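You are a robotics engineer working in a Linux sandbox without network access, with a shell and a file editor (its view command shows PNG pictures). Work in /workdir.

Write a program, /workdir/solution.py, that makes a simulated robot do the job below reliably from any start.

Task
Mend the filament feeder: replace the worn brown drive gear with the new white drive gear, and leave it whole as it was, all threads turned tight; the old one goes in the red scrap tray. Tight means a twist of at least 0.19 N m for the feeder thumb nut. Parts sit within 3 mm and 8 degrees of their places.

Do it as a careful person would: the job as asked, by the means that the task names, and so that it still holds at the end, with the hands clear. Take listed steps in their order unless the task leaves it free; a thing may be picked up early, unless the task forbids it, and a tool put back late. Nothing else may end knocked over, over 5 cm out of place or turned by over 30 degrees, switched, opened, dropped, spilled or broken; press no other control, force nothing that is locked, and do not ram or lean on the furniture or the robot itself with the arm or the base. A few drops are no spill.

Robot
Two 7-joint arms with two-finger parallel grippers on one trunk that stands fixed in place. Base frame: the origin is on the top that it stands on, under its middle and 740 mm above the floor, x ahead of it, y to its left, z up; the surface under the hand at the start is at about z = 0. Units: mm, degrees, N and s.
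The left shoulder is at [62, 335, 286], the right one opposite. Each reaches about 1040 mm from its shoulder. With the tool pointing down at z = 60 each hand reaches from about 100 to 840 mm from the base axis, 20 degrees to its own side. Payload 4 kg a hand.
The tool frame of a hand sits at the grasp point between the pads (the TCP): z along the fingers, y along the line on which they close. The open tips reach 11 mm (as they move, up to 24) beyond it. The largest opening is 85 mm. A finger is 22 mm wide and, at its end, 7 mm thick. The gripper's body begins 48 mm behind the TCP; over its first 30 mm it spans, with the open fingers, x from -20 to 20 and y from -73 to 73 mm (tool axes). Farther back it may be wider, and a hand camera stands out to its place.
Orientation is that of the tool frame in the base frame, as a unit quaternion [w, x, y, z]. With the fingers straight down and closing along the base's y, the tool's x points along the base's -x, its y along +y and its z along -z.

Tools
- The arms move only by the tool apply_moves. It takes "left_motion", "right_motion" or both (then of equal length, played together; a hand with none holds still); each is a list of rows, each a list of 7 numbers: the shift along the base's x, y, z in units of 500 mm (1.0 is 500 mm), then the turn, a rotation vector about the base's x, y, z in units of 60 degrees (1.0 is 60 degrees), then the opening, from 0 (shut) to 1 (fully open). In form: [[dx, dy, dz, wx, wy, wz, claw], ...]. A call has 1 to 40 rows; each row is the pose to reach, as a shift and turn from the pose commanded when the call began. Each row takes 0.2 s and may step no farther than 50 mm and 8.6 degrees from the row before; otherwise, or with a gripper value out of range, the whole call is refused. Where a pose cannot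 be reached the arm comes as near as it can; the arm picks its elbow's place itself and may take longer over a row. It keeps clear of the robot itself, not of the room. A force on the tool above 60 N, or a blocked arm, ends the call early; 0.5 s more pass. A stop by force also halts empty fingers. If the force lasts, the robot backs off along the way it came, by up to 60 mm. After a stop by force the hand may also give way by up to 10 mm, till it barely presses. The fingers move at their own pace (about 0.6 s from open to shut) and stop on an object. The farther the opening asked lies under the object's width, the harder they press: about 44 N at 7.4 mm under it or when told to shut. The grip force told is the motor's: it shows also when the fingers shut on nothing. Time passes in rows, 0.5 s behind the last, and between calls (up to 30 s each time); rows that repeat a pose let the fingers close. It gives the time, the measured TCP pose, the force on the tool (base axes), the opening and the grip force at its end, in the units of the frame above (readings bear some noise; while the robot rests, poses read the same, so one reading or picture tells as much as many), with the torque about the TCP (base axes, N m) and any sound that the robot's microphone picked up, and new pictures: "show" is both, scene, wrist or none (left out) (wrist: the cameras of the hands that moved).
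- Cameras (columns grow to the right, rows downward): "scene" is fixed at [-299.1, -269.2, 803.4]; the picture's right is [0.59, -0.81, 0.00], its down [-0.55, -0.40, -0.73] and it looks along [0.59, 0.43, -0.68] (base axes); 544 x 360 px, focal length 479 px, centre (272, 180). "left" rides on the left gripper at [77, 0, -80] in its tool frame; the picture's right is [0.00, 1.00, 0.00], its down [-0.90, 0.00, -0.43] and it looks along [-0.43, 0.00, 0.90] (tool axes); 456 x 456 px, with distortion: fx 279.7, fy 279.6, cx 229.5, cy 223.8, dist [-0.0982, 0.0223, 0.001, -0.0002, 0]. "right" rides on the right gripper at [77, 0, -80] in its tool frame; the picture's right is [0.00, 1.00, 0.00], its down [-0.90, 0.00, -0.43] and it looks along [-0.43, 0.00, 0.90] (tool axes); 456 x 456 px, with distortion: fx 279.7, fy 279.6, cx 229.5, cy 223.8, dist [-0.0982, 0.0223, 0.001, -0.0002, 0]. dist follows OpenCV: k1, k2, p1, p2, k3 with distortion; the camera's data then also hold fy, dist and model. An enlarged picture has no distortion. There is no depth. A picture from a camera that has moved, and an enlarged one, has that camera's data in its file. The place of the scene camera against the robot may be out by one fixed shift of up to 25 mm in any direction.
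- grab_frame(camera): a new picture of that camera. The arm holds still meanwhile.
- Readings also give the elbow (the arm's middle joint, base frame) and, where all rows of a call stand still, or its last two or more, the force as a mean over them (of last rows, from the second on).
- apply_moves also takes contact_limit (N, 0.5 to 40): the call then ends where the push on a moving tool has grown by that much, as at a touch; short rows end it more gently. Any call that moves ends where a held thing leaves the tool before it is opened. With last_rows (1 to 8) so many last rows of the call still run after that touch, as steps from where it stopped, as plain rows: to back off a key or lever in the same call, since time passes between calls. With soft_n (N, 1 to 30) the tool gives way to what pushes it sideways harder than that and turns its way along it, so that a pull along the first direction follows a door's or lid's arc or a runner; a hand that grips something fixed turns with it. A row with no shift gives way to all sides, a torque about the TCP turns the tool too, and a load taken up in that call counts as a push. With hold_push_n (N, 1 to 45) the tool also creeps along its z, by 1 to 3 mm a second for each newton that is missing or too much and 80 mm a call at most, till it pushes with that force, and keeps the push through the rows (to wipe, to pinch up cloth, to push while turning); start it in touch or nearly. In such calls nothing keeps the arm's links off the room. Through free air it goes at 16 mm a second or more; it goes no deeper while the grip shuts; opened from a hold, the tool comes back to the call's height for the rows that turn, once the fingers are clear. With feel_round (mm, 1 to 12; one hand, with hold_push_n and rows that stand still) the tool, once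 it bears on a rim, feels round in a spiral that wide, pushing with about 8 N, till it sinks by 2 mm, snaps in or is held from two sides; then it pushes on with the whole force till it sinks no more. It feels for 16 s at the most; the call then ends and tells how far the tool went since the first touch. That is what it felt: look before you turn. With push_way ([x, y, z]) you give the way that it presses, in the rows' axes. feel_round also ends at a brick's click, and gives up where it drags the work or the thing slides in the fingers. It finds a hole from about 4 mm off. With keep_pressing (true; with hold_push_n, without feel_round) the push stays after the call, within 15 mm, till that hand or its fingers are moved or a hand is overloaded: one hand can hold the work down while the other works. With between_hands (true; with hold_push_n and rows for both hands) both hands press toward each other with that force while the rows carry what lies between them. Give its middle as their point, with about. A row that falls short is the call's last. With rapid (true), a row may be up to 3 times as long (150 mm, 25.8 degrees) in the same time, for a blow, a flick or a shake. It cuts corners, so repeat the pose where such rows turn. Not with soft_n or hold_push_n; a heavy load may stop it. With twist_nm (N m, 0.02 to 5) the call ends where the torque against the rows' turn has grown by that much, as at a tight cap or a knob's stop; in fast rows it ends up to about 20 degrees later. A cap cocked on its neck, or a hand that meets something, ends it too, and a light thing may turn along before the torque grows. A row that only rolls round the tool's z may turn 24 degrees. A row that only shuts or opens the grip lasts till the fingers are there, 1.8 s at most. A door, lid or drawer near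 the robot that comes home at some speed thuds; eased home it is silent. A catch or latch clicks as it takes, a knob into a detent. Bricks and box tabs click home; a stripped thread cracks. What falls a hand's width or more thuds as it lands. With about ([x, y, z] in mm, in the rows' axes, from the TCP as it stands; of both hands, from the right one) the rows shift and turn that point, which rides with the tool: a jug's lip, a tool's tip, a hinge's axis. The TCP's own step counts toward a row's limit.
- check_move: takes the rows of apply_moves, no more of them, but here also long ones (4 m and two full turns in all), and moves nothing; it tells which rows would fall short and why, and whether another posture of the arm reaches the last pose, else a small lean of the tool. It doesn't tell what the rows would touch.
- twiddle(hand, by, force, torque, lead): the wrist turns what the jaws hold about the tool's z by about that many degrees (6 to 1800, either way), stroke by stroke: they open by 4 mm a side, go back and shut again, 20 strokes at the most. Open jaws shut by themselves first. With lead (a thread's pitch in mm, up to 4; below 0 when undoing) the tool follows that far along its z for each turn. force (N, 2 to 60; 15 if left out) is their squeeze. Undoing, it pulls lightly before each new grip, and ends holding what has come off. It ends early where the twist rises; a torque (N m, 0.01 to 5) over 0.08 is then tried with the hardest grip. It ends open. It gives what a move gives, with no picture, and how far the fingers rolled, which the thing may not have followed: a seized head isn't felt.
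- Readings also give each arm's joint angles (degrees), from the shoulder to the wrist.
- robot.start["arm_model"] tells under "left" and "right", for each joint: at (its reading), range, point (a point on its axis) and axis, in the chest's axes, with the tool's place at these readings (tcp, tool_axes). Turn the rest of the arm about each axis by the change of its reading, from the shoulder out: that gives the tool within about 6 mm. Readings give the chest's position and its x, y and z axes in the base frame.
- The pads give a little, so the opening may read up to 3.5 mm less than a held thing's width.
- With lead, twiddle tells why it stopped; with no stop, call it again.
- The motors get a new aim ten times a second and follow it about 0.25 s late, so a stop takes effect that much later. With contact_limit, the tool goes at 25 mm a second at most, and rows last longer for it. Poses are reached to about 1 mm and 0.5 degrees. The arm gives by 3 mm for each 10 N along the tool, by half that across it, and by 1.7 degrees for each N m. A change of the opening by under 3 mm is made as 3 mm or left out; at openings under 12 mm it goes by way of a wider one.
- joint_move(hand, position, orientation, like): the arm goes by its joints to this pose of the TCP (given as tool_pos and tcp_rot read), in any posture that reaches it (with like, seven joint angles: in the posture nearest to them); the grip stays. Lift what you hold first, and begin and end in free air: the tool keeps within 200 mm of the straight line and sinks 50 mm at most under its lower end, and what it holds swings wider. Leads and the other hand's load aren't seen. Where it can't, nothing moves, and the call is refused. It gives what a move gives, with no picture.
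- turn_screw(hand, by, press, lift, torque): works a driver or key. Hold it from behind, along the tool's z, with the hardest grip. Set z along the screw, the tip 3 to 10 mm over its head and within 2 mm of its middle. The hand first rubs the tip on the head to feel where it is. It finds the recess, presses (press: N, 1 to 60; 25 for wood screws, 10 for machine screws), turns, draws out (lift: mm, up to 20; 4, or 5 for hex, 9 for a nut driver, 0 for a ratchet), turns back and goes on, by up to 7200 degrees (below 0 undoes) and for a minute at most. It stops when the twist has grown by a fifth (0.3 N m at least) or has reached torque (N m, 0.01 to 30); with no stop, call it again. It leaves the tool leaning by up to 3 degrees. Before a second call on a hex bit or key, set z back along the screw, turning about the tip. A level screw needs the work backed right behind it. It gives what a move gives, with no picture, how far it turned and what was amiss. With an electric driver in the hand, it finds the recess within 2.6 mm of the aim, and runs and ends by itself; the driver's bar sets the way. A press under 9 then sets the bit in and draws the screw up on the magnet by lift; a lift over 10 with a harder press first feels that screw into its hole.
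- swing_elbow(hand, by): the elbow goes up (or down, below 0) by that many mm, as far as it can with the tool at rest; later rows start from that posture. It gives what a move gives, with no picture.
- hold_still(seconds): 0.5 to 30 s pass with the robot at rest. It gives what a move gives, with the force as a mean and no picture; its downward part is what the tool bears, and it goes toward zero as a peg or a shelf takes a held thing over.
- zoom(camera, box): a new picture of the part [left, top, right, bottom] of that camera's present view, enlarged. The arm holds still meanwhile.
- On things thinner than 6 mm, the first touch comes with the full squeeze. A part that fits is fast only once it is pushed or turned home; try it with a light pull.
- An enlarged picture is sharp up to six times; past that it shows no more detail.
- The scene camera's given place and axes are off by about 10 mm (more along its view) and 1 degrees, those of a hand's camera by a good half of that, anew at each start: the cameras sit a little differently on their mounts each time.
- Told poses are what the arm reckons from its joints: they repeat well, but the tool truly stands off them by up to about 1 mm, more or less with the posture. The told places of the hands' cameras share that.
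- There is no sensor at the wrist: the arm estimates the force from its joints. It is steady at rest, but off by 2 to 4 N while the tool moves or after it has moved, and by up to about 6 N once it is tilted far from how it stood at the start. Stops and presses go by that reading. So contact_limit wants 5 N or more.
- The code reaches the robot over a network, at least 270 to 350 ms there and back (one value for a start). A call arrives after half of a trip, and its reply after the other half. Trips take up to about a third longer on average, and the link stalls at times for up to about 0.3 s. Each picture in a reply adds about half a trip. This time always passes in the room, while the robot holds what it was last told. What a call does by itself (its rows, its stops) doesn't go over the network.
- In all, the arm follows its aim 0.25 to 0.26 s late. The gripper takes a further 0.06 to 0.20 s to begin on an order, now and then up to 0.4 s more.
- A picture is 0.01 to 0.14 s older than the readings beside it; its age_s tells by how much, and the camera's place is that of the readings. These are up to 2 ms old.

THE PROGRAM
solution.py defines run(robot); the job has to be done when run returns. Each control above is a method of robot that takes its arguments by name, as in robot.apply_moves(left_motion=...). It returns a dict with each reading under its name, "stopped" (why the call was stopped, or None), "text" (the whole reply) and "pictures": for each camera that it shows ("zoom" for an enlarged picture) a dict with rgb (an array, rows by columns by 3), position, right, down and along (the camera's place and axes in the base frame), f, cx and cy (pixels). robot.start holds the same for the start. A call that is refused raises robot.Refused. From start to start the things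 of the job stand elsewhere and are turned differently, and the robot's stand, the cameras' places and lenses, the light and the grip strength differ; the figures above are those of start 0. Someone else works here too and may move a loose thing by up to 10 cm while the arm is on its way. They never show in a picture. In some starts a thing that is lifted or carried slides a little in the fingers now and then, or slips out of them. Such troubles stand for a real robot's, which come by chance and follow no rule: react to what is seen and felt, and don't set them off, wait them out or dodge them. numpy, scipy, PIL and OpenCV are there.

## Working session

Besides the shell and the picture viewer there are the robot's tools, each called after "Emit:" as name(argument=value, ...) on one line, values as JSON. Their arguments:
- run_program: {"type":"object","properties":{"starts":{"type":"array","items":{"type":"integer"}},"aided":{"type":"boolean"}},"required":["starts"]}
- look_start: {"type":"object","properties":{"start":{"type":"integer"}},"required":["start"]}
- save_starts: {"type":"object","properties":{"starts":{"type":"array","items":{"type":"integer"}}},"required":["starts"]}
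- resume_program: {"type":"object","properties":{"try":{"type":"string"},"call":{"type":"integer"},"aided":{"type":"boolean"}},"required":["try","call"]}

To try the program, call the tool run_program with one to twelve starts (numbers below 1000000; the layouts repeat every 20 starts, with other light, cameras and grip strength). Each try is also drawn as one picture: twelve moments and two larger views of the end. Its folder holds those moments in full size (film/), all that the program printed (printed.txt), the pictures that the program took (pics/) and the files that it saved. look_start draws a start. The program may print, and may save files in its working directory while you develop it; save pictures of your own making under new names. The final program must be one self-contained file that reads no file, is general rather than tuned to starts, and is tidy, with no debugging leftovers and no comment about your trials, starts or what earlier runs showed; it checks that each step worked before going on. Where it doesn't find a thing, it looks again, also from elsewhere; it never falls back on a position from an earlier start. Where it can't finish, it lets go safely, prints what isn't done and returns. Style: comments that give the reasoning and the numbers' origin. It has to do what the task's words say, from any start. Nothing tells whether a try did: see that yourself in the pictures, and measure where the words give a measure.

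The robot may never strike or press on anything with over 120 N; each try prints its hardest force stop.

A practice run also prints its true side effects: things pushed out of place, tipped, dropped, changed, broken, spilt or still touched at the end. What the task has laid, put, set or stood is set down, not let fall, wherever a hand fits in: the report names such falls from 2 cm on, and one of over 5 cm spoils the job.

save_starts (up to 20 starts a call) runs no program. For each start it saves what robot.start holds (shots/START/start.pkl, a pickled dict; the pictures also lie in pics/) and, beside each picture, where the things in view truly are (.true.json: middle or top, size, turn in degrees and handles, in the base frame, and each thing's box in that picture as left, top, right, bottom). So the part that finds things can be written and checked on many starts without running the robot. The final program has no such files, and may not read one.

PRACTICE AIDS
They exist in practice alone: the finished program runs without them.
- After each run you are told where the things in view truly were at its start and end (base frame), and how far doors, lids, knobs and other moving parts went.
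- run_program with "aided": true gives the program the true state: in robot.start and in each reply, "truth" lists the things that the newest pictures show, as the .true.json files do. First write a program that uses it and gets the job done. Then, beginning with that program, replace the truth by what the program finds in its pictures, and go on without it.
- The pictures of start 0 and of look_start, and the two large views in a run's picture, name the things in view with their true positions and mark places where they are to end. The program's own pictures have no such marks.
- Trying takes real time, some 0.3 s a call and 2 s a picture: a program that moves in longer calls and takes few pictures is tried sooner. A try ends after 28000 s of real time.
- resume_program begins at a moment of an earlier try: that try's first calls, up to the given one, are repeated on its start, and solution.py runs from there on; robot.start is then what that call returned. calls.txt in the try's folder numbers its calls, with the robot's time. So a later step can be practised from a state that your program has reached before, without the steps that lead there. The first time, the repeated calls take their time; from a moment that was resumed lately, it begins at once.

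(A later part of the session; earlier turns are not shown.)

```bash
cd /workdir; cat src/a_head.py src/b_geometry.py src/c_view.py src/d_parts.py
```

```text
import math

import cv2
import numpy as np
from scipy import ndimage
from scipy.optimize import least_squares
from scipy.spatial.transform import Rotation



# ---------------------------------------------------------------------------
# Geometry (mm and degrees throughout)
# ---------------------------------------------------------------------------

UP = np.array([0.0, 0.0, 1.0])


def turn(axis, degrees):
    return Rotation.from_euler(axis, degrees, degrees=True).as_matrix()


def from_vector(degrees):
    return Rotation.from_rotvec(degrees, degrees=True).as_matrix()


def to_vector(rotation):
    return Rotation.from_matrix(rotation).as_rotvec(degrees=True)


def wrap(angle, period=360.0):
    return (angle + period / 2) % period - period / 2


def heading(vector):
    return math.degrees(math.atan2(vector[1], vector[0]))


def tilt(rotation):
    """How far a thing's z axis leans from the upright."""
    return math.degrees(math.acos(np.clip(rotation[2, 2], -1, 1)))


def at_height(point, z):
    return np.array([point[0], point[1], z], float)


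def gap(a, b):
    """Level distance of two points."""
    return math.hypot(a[0] - b[0], a[1] - b[1])


def around(reach, step):
    """Evenly spaced values from -reach to reach, zero among them."""
    count = math.ceil(reach / step)
    return np.arange(-count, count + 1) * step


def lattice(xs, ys, zs):
    """All combinations, as rows of x, y, z."""
    return np.stack(np.meshgrid(xs, ys, zs, indexing='ij'), -1).reshape(-1, 3).astype(float)


class Edges:
    """A wire model: points on a thing's edges, each with its edge's direction."""

    def __init__(self, points, tangents):
        self.points, self.tangents = np.asarray(points, float), np.asarray(tangents, float)

    def __add__(self, other):
        return Edges(np.vstack([self.points, other.points]), np.vstack([self.tangents, other.tangents]))

    def placed(self, position, rotation=np.eye(3)):
        return Edges(self.points @ rotation.T + position, self.tangents @ rotation.T)

    def repeated(self, count):
        """With copies of itself evenly round the z axis."""
        return joined([self.placed(0, turn('z', 360 * k / count)) for k in range(count)])

    def only(self, keep):
        return Edges(self.points[keep], self.tangents[keep])


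def joined(models):
    return sum(models[1:], models[0])


def ring(radius, z, x=0.0, count=32, flutes=0, depth=0.0):
    """A level circle, or with `flutes` a wave of that many crests that swings by `depth` about it."""
    a = np.arange(count) * 2 * math.pi / count
    outward, onward = np.c_[np.cos(a), np.sin(a), 0 * a], np.c_[-np.sin(a), np.cos(a), 0 * a]
    radii = (radius + depth * np.cos(flutes * a))[:, None]
    tangents = radii * onward - (depth * flutes * np.sin(flutes * a))[:, None] * outward
    return Edges(radii * outward + [x, 0, z], tangents / np.linalg.norm(tangents, axis=1, keepdims=True))


def line(start, end, spacing=3.0):
    start, end = np.array(start, float), np.array(end, float)
    length = np.linalg.norm(end - start)
    count = max(1, round(length / spacing))
    share = (np.arange(count) + 0.5) / count
    return Edges(start + share[:, None] * (end - start), np.tile((end - start) / length, (count, 1)))


def frame(length, width, z):
    x, y = length / 2, width / 2
    return (line((-x, y, z), (x, y, z)) + line((x, -y, z), (x, y, z))).repeated(2)


# ---------------------------------------------------------------------------
# Pictures
# ---------------------------------------------------------------------------

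def sample(image, pixels):
    """Bilinear values at pixel places [..., 2]; zero outside the picture."""
    flat = pixels.reshape(-1, 2).astype(np.float32)
    count = len(flat)
    flat = np.vstack([flat, np.zeros((-count % 1024, 2), np.float32)]).reshape(-1, 1024, 2)
    values = cv2.remap(image, flat, None, cv2.INTER_LINEAR)
    return values.reshape(-1, *image.shape[2:])[:count].reshape(*pixels.shape[:-1], *image.shape[2:])


class View:
    """A hand camera's picture, with the camera's true place.

    `mount` is the camera's error on its mount, in its own axes: a shift in mm
    and a rotation vector in degrees.
    """

    def __init__(self, picture, mount):
        self.picture = picture
        self.rgb = np.ascontiguousarray(picture['rgb'])
        self.told_axes = np.column_stack([picture['right'], picture['down'], picture['along']])
        self.focal = np.array([picture['f'], picture.get('fy', picture['f'])])
        # The camera data count from a pixel's corner, arrays from its middle.
        self.centre = np.array([picture['cx'], picture['cy']]) - 0.5
        self.lens = picture.get('dist')
        self._tensor = None
        self.remount(mount)

    def remount(self, mount):
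        self.axes = self.told_axes @ from_vector(mount[3:6])
        self.position = np.asarray(self.picture['position']) + self.told_axes @ mount[:3]

    def project(self, points):
        local = (np.asarray(points, float) - self.position) @ self.axes
        flat = local[..., :2] / np.maximum(local[..., 2:], 1.0)
        if self.lens is not None:
            k1, k2, p1, p2, k3 = self.lens
            x, y = flat[..., 0], flat[..., 1]
            r2 = np.minimum(x * x + y * y, 4.0)
            radial = 1 + r2 * (k1 + r2 * (k2 + r2 * k3))
            flat = np.stack([x * radial + 2 * p1 * x * y + p2 * (r2 + 2 * x * x),
                             y * radial + p1 * (r2 + 2 * y * y) + 2 * p2 * x * y], -1)
        return flat * self.focal + self.centre

    def inside(self, pixels, margin=2):
        rows, columns = self.rgb.shape[:2]
        return ((pixels >= margin) & (pixels <= [columns - 1 - margin, rows - 1 - margin])).all(-1)

    def pixel_size(self, point):
        """mm that one pixel spans at this point."""
        return float((np.asarray(point) - self.position) @ self.axes[:, 2]) / self.focal[0]

    def trace(self, edges):
        """Where a wire model lies in the picture, and its normals there."""
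        pixels = self.project(edges.points)
        along = self.project(edges.points + 0.1 * edges.tangents) - pixels
        along /= np.linalg.norm(along, axis=1, keepdims=True) + 1e-9
        return pixels, np.c_[-along[:, 1], along[:, 0]]

    def gradients(self):
        """Each colour's slope to the right and downward, in grey levels a pixel."""
        # The root evens out the contrast of black and of white parts.
        image = cv2.GaussianBlur(16 * np.sqrt(self.rgb.astype(np.float32) + 8), (0, 0), 0.8)
        return cv2.Sobel(image, cv2.CV_32F, 1, 0, scale=1 / 8), cv2.Sobel(image, cv2.CV_32F, 0, 1, scale=1 / 8)

    def edge_strength(self, pixels, normals):
        """The colour slope across `normals` less the slope along them."""
        if self._tensor is None:
            dx, dy = self.gradients()
            self._tensor = np.dstack([(dx * dx).mean(2), (dx * dy).mean(2), (dy * dy).mean(2)])
        xx, xy, yy = np.moveaxis(sample(self._tensor, pixels), -1, 0)
        nx, ny = normals[..., 0], normals[..., 1]
        across = np.maximum(xx * nx * nx + 2 * xy * nx * ny + yy * ny * ny, 0)
        return np.maximum(np.sqrt(across) - np.sqrt(np.maximum(xx + yy - across, 0)), 0)

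    def match(self, edges, shifts=np.zeros((1, 3))):
        """How well a wire model lies on edges, from 0 to 1, at each of these shifts."""
        _, normals = self.trace(edges)
        scores = []
        for part in np.array_split(shifts, 1 + len(shifts) // 2000):
            strength = self.edge_strength(self.project(edges.points + part[:, None]), normals)
            # Saturation keeps a few strong edges from outvoting a whole faint outline.
            scores.append((strength / (strength + 4.0)).mean(1))
        return np.concatenate(scores)

    def search(self, edges, reach):
        """The level shift, within `reach` mm, that lays a wire model best on the picture."""
        step = 1.4 * self.pixel_size(edges.points.mean(0))
        shifts = lattice(around(reach, step), around(reach, step), [0])
        scores = self.match(edges, shifts)
        return shifts[scores.argmax()], float(scores.max())

    def nearest_edges(self, edges, window):
        """For each model point the edge within `window` pixels: place, normal and weight."""
        pixels, normals = self.trace(edges)
        offsets = np.arange(-window, window + 0.01, 0.25)
        strength = self.edge_strength(pixels[:, None] + offsets[:, None] * normals[:, None], normals[:, None])
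        strength = ndimage.gaussian_filter1d(strength, 1.5, axis=1, mode='nearest')
        best = strength.argmax(1)
        peak = strength[np.arange(len(best)), best]
        found = (best > 0) & (best < len(offsets) - 1) & self.inside(pixels)
        return pixels + offsets[best, None] * normals, normals, found * peak / (peak + 4.0)


def fit_edges(model, start, spread, windows=(4, 3, 2, 2)):
    """Least-squares fit of wire models to pictures.

    `model(values)` gives a list of (view, edges). `spread` says how far each
    value is likely to lie from `start`; it only holds those values that the
    pictures leave open.
    """
    start = np.array(start, float)
    values = start.copy()
    for window in windows:
        targets = [view.nearest_edges(edges, window) for view, edges in model(values)]

        def misses(trial):
            parts = [weight * ((view.project(edges.points) - place) * normal).sum(1)
                     for (view, edges), (place, normal, weight) in zip(model(trial), targets)]
            return np.concatenate(parts + [(trial - start) / spread])

        values = least_squares(misses, values, loss='soft_l1', f_scale=0.4, max_nfev=12).x
    return values


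# ---------------------------------------------------------------------------
# The things of the job. Sizes were measured in enlarged hand-camera pictures;
# each thing's z runs up from its foot.
# ---------------------------------------------------------------------------

class Shape:
    """What a thing looks like.

    A turned thing is made of `drums` (radius, bottom, top), which hide its
    farther edges; its flutes or teeth repeat every `period` degrees. An oblong
    thing is made of `boxes` (length, width, top), the largest first. `in_hand` is
    how well the wires match at least when they lie right on the part in the fingers.
    """

    def __init__(self, wires, height, drums=(), period=None, boxes=(), in_hand=0.5):
        self.wires, self.height, self.drums, self.period, self.boxes = wires, height, drums, period, boxes
        self.in_hand = in_hand
        self.middle = np.array([0, 0, height / 2])
        self.radius = float(np.hypot(*wires.points[:, :2].T).max())

    def spins(self):
        """Turns about z, close enough together that one of them lays the flutes or teeth right."""
        return [0.0] if self.period is None else np.arange(5) * self.period / 5

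    def bulk(self):
        """Points that span the thing."""
        if self.boxes:
            length, width, _ = self.boxes[0]
            return lattice(around(length / 2, length / 24), around(width / 2, width / 8), [0, self.height])
        return np.vstack([self.wires.points[::3]] + [ring(radius, bottom).points for radius, bottom, _ in self.drums])

    def seen_from(self, view, position, rotation):
        """The edges, in the thing's own axes, that this view can see."""
        eye = (view.position - position) @ rotation
        wires = self.wires
        if math.hypot(*eye[:2]) > abs(eye[2]):
            # From the side, the drums' outlines count as well.
            for radius, bottom, top in self.drums:
                side = line((0, radius + 0.3, bottom), (0, radius + 0.3, top), 1.0).repeated(2)
                wires += side.placed(0, turn('z', heading(eye)))
        start, ray = wires.points, eye - wires.points
        a = (ray[:, :2] ** 2).sum(1) + 1e-9
        b = (ray[:, :2] * start[:, :2]).sum(1) / a
        hidden = np.zeros(len(start), bool)
        for radius, bottom, top in self.drums:
            # The stretches of each sight line inside the drum's wall and between its faces.
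            half = np.sqrt(np.maximum(b * b - ((start[:, :2] ** 2).sum(1) - radius ** 2) / a, 0))
            faces = (np.array([[bottom + 0.2], [top - 0.2]]) - start[:, 2]) / (ray[:, 2] + 1e-9)
            hidden |= np.maximum(np.maximum(-b - half, faces.min(0)), 0) < np.minimum(-b + half, faces.max(0))
        return wires.only(~hidden & view.inside(view.project(start @ rotation.T + position)))


def fluted(radius, depth, flutes, *heights):
    return joined([ring(radius, z, count=6 * flutes, flutes=flutes, depth=depth) for z in heights])


WHEEL = Shape(fluted(15.2, 0.8, 12, 10, 19) + ring(8, 0), 19, [(7.7, 0, 10), (14.2, 10, 19)], 30)
NUT = Shape(fluted(12.0, 0.4, 20, 5, 14) + ring(3.2, 14, count=48) + ring(3.2, 0) + ring(7.5, 0),
            14, [(7.2, 0, 5), (11.4, 5, 14)], 18)
BEARING = Shape(joined([ring(r, z) for r in (5.9, 9.27, 10.75) for z in (0.5, 6.5)])
                + ring(4.55, 0) + ring(4.55, 7), 7, [(10.6, 0.5, 6.5)])
TOOTH = joined([line((28.5, 1.3 * side, z), (31.5, 0.7 * side, z)) for side in (1, -1) for z in (14.7, 21.5)])
GEAR = Shape(TOOTH.repeated(30) + ring(4.1, 32, count=48) + ring(9.4, 32, count=48) + ring(27.2, 22.2, count=60)
             + ring(4.1, 0) + ring(8, 0) + ring(27.2, 14, count=60),
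             32, [(7.7, 0, 14), (27, 14, 22.2), (9.1, 22.2, 32)], 12, in_hand=0.33)
# Rails hide the middle of the cover's long edges.
COVER_RIM = frame(168, 40, 5)
COVER_RIM = COVER_RIM.only(abs(COVER_RIM.points[:, 0]) > 47)
COVER = Shape(COVER_RIM + (ring(4.4, 5, 20, 20) + ring(3.7, 5, 72, 16)).repeated(2), 12,
              boxes=[(168, 40, 5), (88, 40, 12)])
TRAY = Shape(frame(120, 100, 28), 28, boxes=[(120, 100, 28)])
TRAY_FLOOR = 4.0

# The feeder's own axes: x along the cover, toward the wheel, from under the cover's middle.
CLOSED_FEEDER = (COVER_RIM.placed([0, 0, 74]) + ring(4.4, 79, -20, 24) + ring(15.2, 103, 20, 40)
                 + (ring(12, 93, 72) + ring(3.2, 93, 72, 20)).repeated(2))
# Its fixed parts, as boxes (length, width, top) and as posts (x, radius, top).
FEEDER_BOXES = [(190, 100, 7), (176, 72, 34)]
FEEDER_POSTS = [(-20, 4, 78), (20, 12, 57), (20, 3, 98), (72, 7, 74), (-72, 7, 74), (72, 3, 86), (-72, 3, 86)]


class Thing:
    """A loose thing, and where it was last known to be."""

    def __init__(self, name, shape, colour):
        self.name, self.shape, self.colour = name, shape, colour
        self.position, self.rotation = None, np.eye(3)
        self.mounted = False  # on its shaft or stud
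        self.dropped = False  # it left the fingers, so it may lie any way up

    @property
    def middle(self):
        return self.position + self.rotation @ self.shape.middle


class Part(Thing):
    """A part of the feeder.

    It belongs at `station` along the feeder, on a shaft or stud that ends at the
    height `entry`. A light push takes its foot down to `rest`; it is home at
    `seat`. It is gripped across `width`, with the fingertips `tips` over its foot.
    """

    def __init__(self, name, shape, colour, station, entry, rest, seat, width, tips):
        super().__init__(name, shape, colour)
        self.station, self.entry, self.rest, self.seat = station, entry, rest, seat
        self.width, self.tips = width, tips


def best_pose(shape, view, position, rotations, shifts):
    """Of these rotations about the thing's middle, and these shifts, the pose that matches best."""
    middle = position + rotations[0] @ shape.middle
    best = (-1.0, position, rotations[0])
    for rotation in rotations:
        foot = middle - rotation @ shape.middle
        wires = shape.seen_from(view, foot, rotation)
        if len(wires.points) >= 20:
            scores = view.match(wires.placed(foot, rotation), shifts)
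            if scores.max() > best[0]:
                best = (float(scores.max()), foot + shifts[scores.argmax()], rotation)
    return best


def fit_pose(shape, views, position, rotation, spread, axes=np.eye(3)):
    """Refines a pose; gives (match, position, rotation).

    `spread` is how far it may shift along, and turn about, each of `axes`.
    """
    wires = [shape.seen_from(view, position, rotation) for view in views]
    if min(len(seen.points) for seen in wires) < 20:
        return 0.0, position, rotation

    def pose(values):
        turned = from_vector(axes @ values[3:]) @ rotation
        return position + axes @ values[:3] + (rotation - turned) @ shape.middle, turned

    def model(values):
        placing = pose(values)
        return [(view, seen.placed(*placing)) for view, seen in zip(views, wires)]

    values = fit_edges(model, np.zeros(6), np.array(spread, float))
    return (float(np.mean([view.match(edges)[0] for view, edges in model(values)])), *pose(values))
```

```bash
cd /workdir; cat src/e_bench.py src/f_arm.py
```

```text
# ---------------------------------------------------------------------------
# The bench from above: colours, free table, and how high things stand
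# ---------------------------------------------------------------------------

class Grid:
    """Level cells over a part of the bench: rows along x, columns along y."""

    def __init__(self, low, high, step):
        self.low, self.step = np.array(low[:2], float), step
        xs, ys = (np.arange(low[k], high[k] + step / 2, step) for k in range(2))
        self.shape = (len(xs), len(ys))
        self.cells = lattice(xs, ys, [0]).reshape(*self.shape, 3)

    def index(self, points):
        cell = np.rint((np.asarray(points)[..., :2] - self.low) / self.step).astype(int)
        return tuple(np.clip(cell[..., k], 0, self.shape[k] - 1) for k in range(2))

    def flatten(self, view, image, z):
        """An image of this view as it would look from straight above, for things at height z."""
        return sample(image, view.project(self.cells + z * UP))

    def disc(self, centre, radius):
        return np.hypot(self.cells[..., 0] - centre[0], self.cells[..., 1] - centre[1]) <= radius

    def box(self, centre, angle, length, width):
        local = (self.cells - at_height(centre, 0)) @ turn('z', angle)
        return (abs(local[..., 0]) <= length / 2) & (abs(local[..., 1]) <= width / 2)


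# All that the arm can get at in front of the robot, and a hand's width round it.
BENCH = Grid((-100, -620), (760, 620), 2.0)

# Hue and its tolerance (degrees), least and most saturation. The bounds leave
# room for the light's colour cast.
HUES = {'red': (-3, 14, 0.5, 1.0), 'orange': (19, 10, 0.55, 1.0), 'yellow': (44, 12, 0.45, 1.0),
        'brown': (27, 12, 0.33, 0.68), 'dark red': (0, 18, 0.35, 1.0)}


def coloured(view, colour):
    """For each pixel, from 0 to 1, whether it has this colour."""
    hue, saturation, value = np.moveaxis(cv2.cvtColor(view.rgb.astype(np.float32) / 255, cv2.COLOR_RGB2HSV), -1, 0)
    if colour in HUES:
        middle, spread, least, most = HUES[colour]
        return ((abs(wrap(hue - middle)) <= spread) & (saturation >= least) & (saturation <= most)
                & (value > 0.15)).astype(np.float32)
    # Black and white go by the grey table, which fills most of any picture's lighter half.
    share = value / np.percentile(value, 65)
    ramp = (share - 0.95) / 0.3 if colour == 'white' else (0.75 - share) / 0.25
    return (np.clip(ramp, 0, 1) * (saturation < 0.35)).astype(np.float32)


def bare_table(view):
    """The pixels that show table: the largest stretch that no sharp edge crosses."""
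    dx, dy = view.gradients()
    slope = np.sqrt((dx * dx + dy * dy).mean(2))
    # The table's grain and the camera's noise set the median; outlines stand well over it.
    floor = max(0.7, np.median(slope))
    labels, _ = ndimage.label(slope > 2.6 * floor, np.ones((3, 3)))
    edges = np.isin(labels, labels[slope > 5.5 * floor])
    # Edges are widened by 5 pixels to seal their gaps, and the table then gets 4 of them back.
    labels, _ = ndimage.label(ndimage.distance_transform_edt(~edges) > 5)
    table = labels == 1 + np.bincount(labels.ravel())[1:].argmax()
    return (ndimage.distance_transform_edt(~table) <= 4).astype(np.float32)


def carve(views):
    """How high anything can stand in each cell of the bench.

    Where a view sees table through a point in the air, that point is empty. What
    no view has seen through counts as tall.
    """
    coarse = Grid(BENCH.low, BENCH.cells[-1, -1], 2 * BENCH.step)
    tables = [bare_table(view) for view in views]
    heights = np.full(coarse.shape, 330.0, np.float32)
    unseen = np.ones(coarse.shape, bool)
    for z in range(0, 330, 10):
        points = coarse.cells[unseen] + z * UP
        votes = np.sum([sample(table, view.project(points)) > 0.5 for view, table in zip(views, tables)], 0)
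        # One view alone may miss a flat grey thing, so bare table takes two.
        empty = votes >= (2 if z == 0 else 1)
        heights[coarse.index(points[empty])] = z
        unseen[coarse.index(points[empty])] = False
    return heights[coarse.index(BENCH.cells)]


def rectangles(view, colour, z, length, width):
    """Centre and heading of each patch of this colour that has about this size at height z."""
    mask = BENCH.flatten(view, coloured(view, colour), z) > 0.5
    # Closing bridges what stands on the patch, such as the wheel on the cover.
    labels, _ = ndimage.label(cv2.morphologyEx(mask.astype(np.uint8), cv2.MORPH_CLOSE, np.ones((7, 7))))
    for label in np.flatnonzero(np.bincount(labels.ravel())[1:] * BENCH.step ** 2 > 0.4 * length * width) + 1:
        centre, sides, angle = cv2.minAreaRect(BENCH.cells[labels == label][:, :2].astype(np.float32))
        # A seen side wall makes a patch larger, a blurred rim smaller.
        if -14 < max(sides) - length < 24 and -10 < min(sides) - width < 28:
            yield at_height(centre, 0), angle + (90 if sides[1] > sides[0] else 0)


def patches(views, colour, radius, z):
    """Places, the likeliest first, where a patch of this colour and radius stands out at height z."""
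    size = round(1.6 * radius / BENCH.step) | 1
    scores = []
    for view in views:
        mask = BENCH.flatten(view, coloured(view, colour), z)
        inner, outer = cv2.blur(mask, (size, size)), cv2.blur(mask, (2 * size + 1, 2 * size + 1))
        scores.append(np.maximum(inner - outer, 0))
    # Two views must agree where there are two, which fades what lies at other heights.
    score = np.sort(scores, 0)[-2:].mean(0)
    peaks = (score == ndimage.maximum_filter(score, size + 2)) & (score > 0.05)
    return [cell + z * UP for cell in BENCH.cells[peaks][np.argsort(-score[peaks])]]


# ---------------------------------------------------------------------------
# The arm and its camera
# ---------------------------------------------------------------------------

class Trouble(Exception):
    """A step went wrong; a fresh look and another try may mend it."""


WIDEST = 85.0
# Rows take 0.2 s: steps in mm a row.
FREE_STEP, CARRY_STEP, SLOW_STEP = 45.0, 28.0, 4.0
# The force reading is off by up to 4 N in motion, so a touch is told from 6.5 N.
TOUCH = 6.5


def posture(bearing, lean=0.0):
    """The tool's axes, fingers down: the camera toward `bearing`, the wrist leaning that way by `lean`."""
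    return turn('z', bearing - 180) @ turn('y', -lean) @ np.diag([-1.0, 1.0, -1.0])


def finger_reach(opening):
    """How far the tips stand beyond the TCP; measured by touching the table."""
    return float(np.interp(opening, [32, 40, 60, WIDEST], [24, 23, 19.5, 11]))


def hand_points(opening):
    """Points on the hand's underside, in tool axes."""
    half, tips = opening / 2, finger_reach(opening)

    def slab(x_low, x_high, y_low, y_high, z):
        xs = np.linspace(x_low, x_high, 2 + int((x_high - x_low) / 5))
        ys = np.linspace(y_low, y_high, 2 + int((y_high - y_low) / 5))
        return lattice(xs, np.r_[ys, -ys], [z])

    return np.vstack([
        slab(-11, 11, half, half + 8, tips), slab(-12, 12, half, half + 16, tips - 12),  # fingers
        slab(-16, 16, half, half + 32, tips - 35), slab(-20, 20, 0, min(half + 48, 73), -36),  # their links
        slab(-60, 45, 0, 40, -75), slab(45, 110, 0, 20, -66),  # body and camera
        *(ring(58, z).points for z in (-130, -200, -280))])  # wrist


class Arm:
    """One arm, steered by position, bearing and lean from its measured pose."""

    def __init__(self, robot, side):
        self.robot, self.side, self.reading = robot, side, robot.start
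        self.foot = np.add(robot.start['chest position'], robot.start['arm_model'][side]['point'][0])
        self.opening = WIDEST
        self.heard = ''

    def read(self, name):
        return np.array(self.reading[f'{self.side}_{name}'], float)

    @property
    def position(self):
        return self.read('tool_pos')

    @property
    def rotation(self):
        return Rotation.from_quat(np.roll(self.read('tcp_rot'), -1)).as_matrix()

    @property
    def width(self):
        return float(self.read('gripper_width'))

    @property
    def bearing(self):
        """Counted on past a full turn as the wrist is: joint 7 is about the bearing less the arm's heading."""
        wrist = heading(self.position - self.foot) + self.read('joint angles')[6]
        return wrist + wrap(heading(self.rotation[:, 1]) + 90 - wrist)

    @property
    def lean(self):
        local = posture(self.bearing).T @ self.rotation[:, 2]
        return -math.degrees(math.atan2(local[0], local[2]))

    def unwound(self, bearing, position):
        """This bearing within the wrist's range at `position`, or None near the range's ends (175)."""
        ahead = heading(position - self.foot)
        return ahead + wrap(bearing - ahead) if abs(wrap(bearing - ahead)) < 165 else None

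    def call(self, control, **arguments):
        self.reading = getattr(self.robot, control)(**arguments)
        self.heard += ' '.join(line for line in self.reading['text'].splitlines() if line.startswith('heard'))
        return self.reading

    def rows(self, poses):
        """Rows for a list of (position, bearing, lean)."""
        return [[*map(float, (position - self.position) / 500),
                 *map(float, to_vector(posture(bearing, lean) @ self.rotation.T) / 60), self.opening / WIDEST]
                for position, bearing, lean in poses]

    @staticmethod
    def between(start, end, step, turn_step):
        """Poses from after `start` up to `end`."""
        count = math.ceil(max(np.linalg.norm(end[0] - start[0]) / step, 1e-3,
                              math.hypot(end[1] - start[1], end[2] - start[2]) / turn_step))
        return [tuple(a + (b - a) * k / count for a, b in zip(start, end)) for k in range(1, count + 1)]

    @property
    def pose(self):
        return self.position, self.bearing, self.lean

    def play(self, rows, **options):
        """Runs rows; tells whether a touch that was asked for ended them."""
        stopped = self.call('apply_moves', **{f'{self.side}_motion': rows}, **options)['stopped']
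        if stopped and 'as much as was asked' not in stopped:
            raise Trouble(stopped)
        return bool(stopped)

    def move(self, position, bearing=None, lean=None, step=FREE_STEP, tolerance=1.5):
        """Goes straight to a pose.

        After a push the commanded pose lies deeper than the measured one, and an
        unreachable pose is missed silently, so the move is repeated until it holds.
        """
        goal = (np.asarray(position, float), self.bearing if bearing is None else bearing,
                self.lean if lean is None else lean)
        arrivals = 0
        while arrivals < 3:
            poses = self.between(self.pose, goal, step, 7.5)
            # A row's turn is a rotation vector, so a call stays under half a turn.
            count = 20 if abs(goal[1] - self.bearing) > 150 else 40
            before = self.pose
            self.play(self.rows(poses[:count]))
            stuck = np.linalg.norm(self.position - before[0]) < 5 and abs(self.bearing - before[1]) < 5
            arrivals += len(poses) <= count or stuck
            miss = np.linalg.norm(self.position - goal[0])
            twist = np.linalg.norm(to_vector(posture(*goal[1:]) @ self.rotation.T))
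            if miss <= tolerance and twist <= tolerance:
                return
        if max(miss, twist) > max(tolerance, 2.0):
            raise Trouble(f'the {self.side} hand stays {miss:.0f} mm and {twist:.0f} degrees short of its aim')

    def rise(self, z, step=FREE_STEP):
        if z > self.position[2] + 1:
            self.move(at_height(self.position, z), step=step)

    def feel(self, position, bearing=None, lean=None, limit=TOUCH, step=3.0):
        """Goes slowly toward a pose until something is touched; tells whether it was."""
        goal = (position, self.bearing if bearing is None else bearing, self.lean if lean is None else lean)
        step = max(step, np.linalg.norm(position - self.position) / 39)
        return self.play(self.rows(self.between(self.pose, goal, step, 2.0)), contact_limit=limit)

    def push(self, force, seconds):
        self.play([[0.0] * 6 + [self.opening / WIDEST]] * round(5 * seconds), hold_push_n=force)

    def set_fingers(self, opening):
        self.opening = opening
        self.play([[0.0] * 6 + [opening / WIDEST]] * 2)

    def can_go(self, waypoints):
        """Whether the arm follows these poses from where it is."""
        poses = [self.pose]
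        for waypoint in waypoints:
            poses += self.between(poses[-1], waypoint, 150, 45)
        return 'every row is in reach' in self.robot.check_move(**{f'{self.side}_motion': self.rows(poses[1:])})['text']

    def twiddle(self, **arguments):
        """Gives the reason why it stopped; empty if it ran on to its end."""
        reading = self.call('twiddle', hand=self.side, **arguments)
        self.opening = 0.0 if self.read('grasp_force') > 5 else self.width
        return ' '.join([line for line in reading['text'].splitlines() if line.startswith('stopped')])


class Camera:
    """The camera on an arm's hand."""

    def __init__(self, arm):
        self.arm, self.mount = arm, np.zeros(6)
        first = View(arm.reading['pictures'][arm.side], self.mount)
        self.data = first.picture
        self.offset, self.axes = (first.position - arm.position) @ arm.rotation, arm.rotation.T @ first.told_axes

    def whole(self):
        return View(self.arm.robot.grab_frame(camera=self.arm.side)['pictures'][self.arm.side], self.mount)

    def close(self, points, margin):
        """An enlarged picture of these points, with `margin` mm round them."""
        points = np.reshape(points, (-1, 3))
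        right, down, along = (self.arm.rotation @ self.axes).T
        now = View(dict(self.data, position=self.arm.position + self.arm.rotation @ self.offset,
                        right=right, down=down, along=along), self.mount)
        pixels, side = now.project(points), min(now.rgb.shape[:2])
        low, high = pixels.min(0), pixels.max(0)
        # Past six times an enlargement shows no more.
        size = int(np.clip((high - low).max() + 2 * margin / now.pixel_size(points.mean(0)), side / 5, side))
        left, top = (int(corner) for corner in np.clip((low + high - size) / 2, 0, side - size))
        reply = self.arm.robot.zoom(camera=self.arm.side, box=[left, top, left + size, top + size])
        return View(reply['pictures']['zoom'], self.mount)
```

```bash
cd /workdir; cat src/g_workplace.py
```

```text
# ---------------------------------------------------------------------------
# The workplace: what stands where, how to get there, and how to find things
# ---------------------------------------------------------------------------

TALL = 330.0
# A wire model on its thing matches 0.45 to 0.85; on anything else it stays under this.
MATCHED = 0.36


class Workplace:
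    """The right arm, with what it has seen of the bench."""

    def __init__(self, robot):
        self.arm, self.other_arm = Arm(robot, 'right'), Arm(robot, 'left')
        self.camera = Camera(self.arm)
        self.fixed = np.zeros(BENCH.shape, np.float32)
        self.feeder_place, self.feeder_heading = None, None
        self.things = []
        # The part in the fingers, and its foot and axes in tool axes.
        self.held, self.hold_position, self.hold_rotation = None, None, None

    def on_feeder(self, station, z):
        return self.feeder_place + turn('z', self.feeder_heading) @ [station, 0, z]

    # ----- Room for the hand -----

    def chart(self, views):
        """Draws the height map of all that stays where it is."""
        fixed = carve(views)
        # The views cannot see past the feeder and the tray; their real shapes stand in for that.
        known = BENCH.box(self.feeder_place, self.feeder_heading, 240, 150)
        for view in views:
            for centre, angle in rectangles(view, 'red', TRAY.height, *TRAY.boxes[0][:2]):
                known |= BENCH.box(centre, angle, 170, 150)
        fixed[known] = np.minimum(fixed[known], 1)
        # Nor can they tell how high a small thing is: under 84 mm across it counts as low.
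        cores = ndimage.distance_transform_edt(fixed > 1) * BENCH.step > 42
        small = ndimage.distance_transform_edt(~cores) * BENCH.step > 60
        fixed[small] = np.minimum(fixed[small], 20)
        for foot in (self.arm.foot, self.other_arm.foot, np.zeros(3)):
            fixed[BENCH.disc(foot, 48)] = TALL
        for length, width, top in FEEDER_BOXES:
            stamp(fixed, BENCH.box(self.feeder_place, self.feeder_heading, length, width), top)
        for station, radius, top in FEEDER_POSTS:
            stamp(fixed, BENCH.disc(self.on_feeder(station, 0), radius), top)
        self.fixed = fixed

    def heights(self, margin, without=None):
        """The height map with the loose things in it, each widened by `margin`."""
        heights = self.fixed.copy()
        for thing in self.things:
            if thing.position is not None and thing not in (without, self.held):
                for cells, top in footprints(thing):
                    stamp(heights, cells, top)
        size = 2 * round(margin / BENCH.step) + 1
        return cv2.dilate(heights, cv2.getStructuringElement(cv2.MORPH_ELLIPSE, (size, size)))

    def underside(self, opening, loaded=True):
        """Points of the hand, and of what it holds, in tool axes."""
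        points = hand_points(self.arm.width if self.held else opening)
        if self.held and loaded:
            points = np.vstack([points, self.held.shape.bulk() @ self.hold_rotation.T + self.hold_position])
        return points

    @staticmethod
    def headroom(heights, points, pose):
        points = points @ posture(*pose[1:]).T + pose[0]
        return float((points[:, 2] - heights[BENCH.index(points)]).min())

    def route(self, goal, opening, heights):
        """Up, across and down to a pose, crossing 10 mm over whatever is on the way."""
        start, points = self.arm.pose, self.underside(max(opening, self.arm.opening))
        level = self.arm.between((at_height(start[0], 0), *start[1:]), (at_height(goal[0], 0), *goal[1:]), 10, 6)
        cruise = 10 - min(self.headroom(heights, points, pose) for pose in level)
        return [(at_height(pose[0], max(cruise, pose[0][2])), *pose[1:]) for pose in (start, goal)] + [goal]

    def travel(self, goals, opening=0.0, without=None, above=0.0):
        """Goes to `above` mm over the first of these poses that has room and is in reach, and gives that pose.

        Only the hand needs room there: what it holds is meant to touch.
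        """
        tight, loose = self.heights(2, without), self.heights(10)
        points, detours = self.underside(opening, loaded=False), []

        def routes():
            for position, bearing, lean in goals:
                goal = (position, self.arm.unwound(bearing, position), lean)
                if goal[1] is not None and self.headroom(tight, points, goal) > -0.5:
                    way = self.route((position + above * UP, *goal[1:]), opening, loose) + [goal]
                    # 190 mm clears the feeder with any load; a higher way is a last resort.
                    if way[1][0][2] <= max(190, position[2] + above + 1):
                        yield way
                    else:
                        detours.append(way)
            yield from sorted(detours, key=lambda way: way[1][0][2])

        way = next((way for way in routes() if self.arm.can_go(way)), None)
        if way is None:
            raise Trouble('the hand has no room there or does not reach')
        step = CARRY_STEP if self.held else FREE_STEP
        self.arm.rise(way[0][0][2], step)
        if not self.held:
            self.arm.opening = opening
        self.arm.move(*way[1], step=step)
        if way[1][0][2] > way[2][0][2] + 1:
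            self.arm.move(*way[2], step=step)
        return way[3]

    def bearings(self, first=None):
        """Bearings all round, the nearest to `first` first; along the feeder if none is given."""
        first = self.feeder_heading if first is None else first
        return [first + turned for turned in sorted(range(-180, 180, 30), key=abs)]

    # ----- Looking -----

    def look_down_on(self, point, distance, aside=0.0, bearings=None):
        """Brings the camera over a point, `aside` mm past it, as near to `distance` as there is room."""
        opening = self.arm.opening if self.held else WIDEST
        self.travel(((point + (distance + higher) * UP - posture(bearing) @ (self.camera.offset - [aside, 0, 0]),
                      bearing, 0.0) for higher in (0, 40, 100, 200) for bearing in bearings or self.bearings()),
                    opening)

    def survey(self, second_round=False):
        """Pictures of the whole bench, from 440 mm and more: well over the leaflet (265 mm)."""
        if not self.held:
            self.arm.opening = WIDEST
        self.arm.rise(390)
        # Looking straight down along the robot's front, then back at it from farther out.
        # The places overlap, since the fingers hide each picture's lower corners.
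        shift = 45.0 * second_round
        stops = ([((230 + shift, y - shift, 440), 170, -25.5) for y in (-380, -180, 20, 220)]
                 + [((470 + shift, y - shift, 480), 20, 0.0) for y in (200, -70, -340)])
        views = []
        for place, bearing, lean in stops:
            position = place - posture(bearing, lean) @ self.camera.offset
            pose = (position, heading(position - self.arm.foot), lean)
            pose = (position, pose[1] + np.clip(wrap(bearing - pose[1]), -150, 150), lean)
            if self.arm.can_go([pose]):
                self.arm.move(*pose)
                views.append(self.camera.whole())
        return views

    def find_feeder(self):
        """Finds the feeder, and with it how the camera sits on its mount."""
        for second_round in (False, True):
            views = self.survey(second_round)
            guesses = []
            for view in views:
                for centre, angle in rectangles(view, 'orange', 79, *COVER.boxes[0][:2]):
                    # The wheel tells the two ends apart; the pictures on the leaflet are too small.
                    for turned in angle + np.r_[around(6, 1.5), 180 + around(6, 1.5)]:
                        shift, match = view.search(CLOSED_FEEDER.placed(centre, turn('z', turned)), 8)
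                        guesses.append((match, centre + shift, turned))
            tried = []
            for _, place, turned in sorted(guesses, key=lambda guess: -guess[0]):
                if len(tried) < 3 and all(gap(place, p) > 30 or abs(wrap(turned - t)) > 90 for p, t in tried):
                    tried.append((place, turned))
                    self.feeder_place, self.feeder_heading = place, wrap(turned)
                    self.chart(views)
                    if self.calibrate():
                        for view in views:
                            view.remount(self.camera.mount)
                        self.chart(views)
                        return views
        raise Trouble('the feeder was not found')

    def calibrate(self):
        """Fits the feeder's place and the camera's mount together.

        The told camera is off by about 6 mm, the parts need half a millimetre. The
        views differ in bearing, height and place so that no error can pass for another.
        """
        wires = CLOSED_FEEDER.placed(self.feeder_place, turn('z', self.feeder_heading))
        views, seen = [], []
        for station, z, turned in ((0, 260, 0), (50, 175, -10), (50, 175, -80), (0, 175, -150), (0, 260, -150),
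                                   (-50, 175, -80), (-50, 175, 10)):
            try:
                self.travel([(self.on_feeder(station, z + higher), bearing, 0.0) for higher in (0, 60)
                             for bearing in self.bearings(self.feeder_heading + turned)[:5]], WIDEST)
            except Trouble:
                continue
            view = self.camera.close(wires.points, 12)
            shift, _ = view.search(wires, 20)
            views.append(view)
            seen.append(view.project(wires.points[::8] + shift))
        if len(views) < 4:
            return False

        def model(values):
            placed = CLOSED_FEEDER.placed([*values[6:8], 0], turn('z', values[8]))
            for view in views:
                view.remount(values)
            return [(view, placed) for view in views]

        start = np.r_[np.zeros(6), self.feeder_place[:2], self.feeder_heading]
        spread = np.array([6, 6, 6, 1, 1, 1, 15, 15, 5])

        def misses(values):
            return np.concatenate([(view.project(placed.points[::8]) - pixels).ravel() / 3
                                   for (view, placed), pixels in zip(model(values), seen)] + [(values - start) / spread])

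        values = fit_edges(model, least_squares(misses, start, loss='soft_l1').x, spread, (10, 7, 5, 4, 3, 2))
        # Over all views the true feeder matches by 0.55 and more.
        if np.mean([view.match(placed.only(view.inside(view.project(placed.points))))[0]
                    for view, placed in model(values)]) < 0.45:
            return False
        self.camera.mount = values[:6]
        self.feeder_place, self.feeder_heading = at_height(values[6:8], 0), values[8]
        return True

    def has_colour(self, thing, view, position, rotation):
        """Whether the picture shows the thing's colour where the thing would be."""
        points = (0.75 * (thing.shape.bulk() - thing.shape.middle) + thing.shape.middle) @ rotation.T + position
        pixels = view.project(points)
        return sample(coloured(view, thing.colour), pixels[view.inside(pixels)]).sum() > 0.15 * len(points)

    def accept(self, thing, view, match, position, rotation):
        """Takes a fitted pose for the thing's if it matches and is not its twin's."""
        twins = [other for other in self.things if other is not thing and other.shape is thing.shape
                 and other.position is not None and np.linalg.norm(other.position - position) < 8]
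        if match < MATCHED or twins or not self.has_colour(thing, view, position, rotation):
            return False
        thing.position, thing.rotation, thing.dropped = position, rotation, False
        return True

    def see_standing(self, thing, foot):
        """Looks from above whether the thing stands upright near this place."""
        shape = thing.shape
        top = foot + shape.height * UP
        if shape.boxes:
            self.look_down_on(top, 230, aside=shape.radius - 45)
            view = self.camera.close(top, shape.radius + 30)
            # An oblong looks the same both ways round; it is taken to have turned the least.
            was = heading(thing.rotation[:, 0])
            guesses = [(centre + foot[2] * UP, was + wrap(angle - was, 180) + around(4.5, 1.5)) for centre, angle
                       in rectangles(view, thing.colour, top[2], *shape.boxes[0][:2])]
        else:
            self.look_down_on(top, 190)
            view = self.camera.close(top, shape.radius + 16)
            guesses = [(foot, heading(thing.rotation[:, 0]) + np.array(shape.spins()))]
        steps = around(10, 1.6 * view.pixel_size(top))
        for place, angles in guesses:
            _, position, rotation = best_pose(shape, view, place, [turn('z', angle) for angle in angles],
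                                              lattice(steps, steps, [0]))
            if self.accept(thing, view, *fit_pose(shape, [view], position, rotation, [2, 2, 0.01, 0.01, 0.01, 5])):
                thing.mounted = False
                return True
        return False

    def see_mounted(self, part, approach=True):
        """Looks whether the part is on its shaft or stud, and how high. The camera's slant shows the height."""
        shape, seat = part.shape, self.on_feeder(part.station, part.seat)
        if approach:
            self.travel([(at_height(seat, z), bearing, 0.0) for z in (165, 205) for bearing in self.bearings()], WIDEST)
        view = self.camera.close([seat, at_height(seat, part.entry + shape.height)], shape.radius + 4)
        rotations = [turn('z', heading(part.rotation[:, 0]) + spin) for spin in shape.spins()]
        _, position, rotation = best_pose(shape, view, seat, rotations, lattice(
            around(0.6, 0.3), around(0.6, 0.3), np.arange(-1, part.entry - part.seat + 1, 0.4)))
        match, position, rotation = fit_pose(shape, [view], position, rotation, [0.5, 0.5, 3, 0.5, 0.5, 5])
        # The part is on the axis, so what the fit puts off it along the sight line is really height.
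        sight = view.position - position - shape.height * UP
        position = at_height(seat, position[2] - sight[2] * ((position - seat)[:2] @ sight[:2]) / (sight[:2] @ sight[:2]))
        if self.accept(part, view, match, position, turn('z', heading(rotation[:, 0]))):
            part.mounted = True
            return True
        return False

    def search(self, thing, views):
        """Takes a close look at each likely patch in these pictures."""
        radius = min(thing.shape.radius, 35)
        z = 0.7 * thing.shape.height
        for place in patches(views, thing.colour, radius, z)[:4]:
            try:
                if self.see_standing(thing, at_height(place, 0)):
                    return True
            except Trouble:
                continue
        return False

    def locate(self, thing):
        """Makes sure where a thing is: where it was left, else near there, else anywhere on the bench."""
        last, mounted = thing.position, thing.mounted
        if last is not None:
            if self.see_mounted(thing) if mounted else self.see_standing(thing, last):
                return
            thing.position, thing.mounted = None, False
            views = []
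            for bearing in (0, -120):
                self.look_down_on(at_height(last, 0), 330, aside=60, bearings=self.bearings(self.feeder_heading + bearing))
                views.append(self.camera.whole())
            if self.search(thing, views):
                return
        if not any(self.search(thing, self.survey(second_round)) for second_round in (False, True)):
            raise Trouble(f'the {thing.name} was not found')


def stamp(heights, cells, top):
    heights[cells] = np.maximum(heights[cells], top)


def footprints(thing):
    """The cells that a loose thing covers, each lot with its top."""
    shape, foot = thing.shape, thing.position
    if tilt(thing.rotation) > 5:
        points = shape.bulk() @ thing.rotation.T + foot
        return [(BENCH.disc(thing.middle, shape.radius), points[:, 2].max())]
    # A drum is the solid core; flutes and teeth stand out to the thing's full radius.
    widest = max([radius for radius, _, _ in shape.drums], default=0)
    return ([(BENCH.box(foot, heading(thing.rotation[:, 0]), length, width), foot[2] + top)
             for length, width, top in shape.boxes]
            + [(BENCH.disc(foot, shape.radius if radius == widest else radius), foot[2] + top)
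               for radius, _, top in shape.drums])
```

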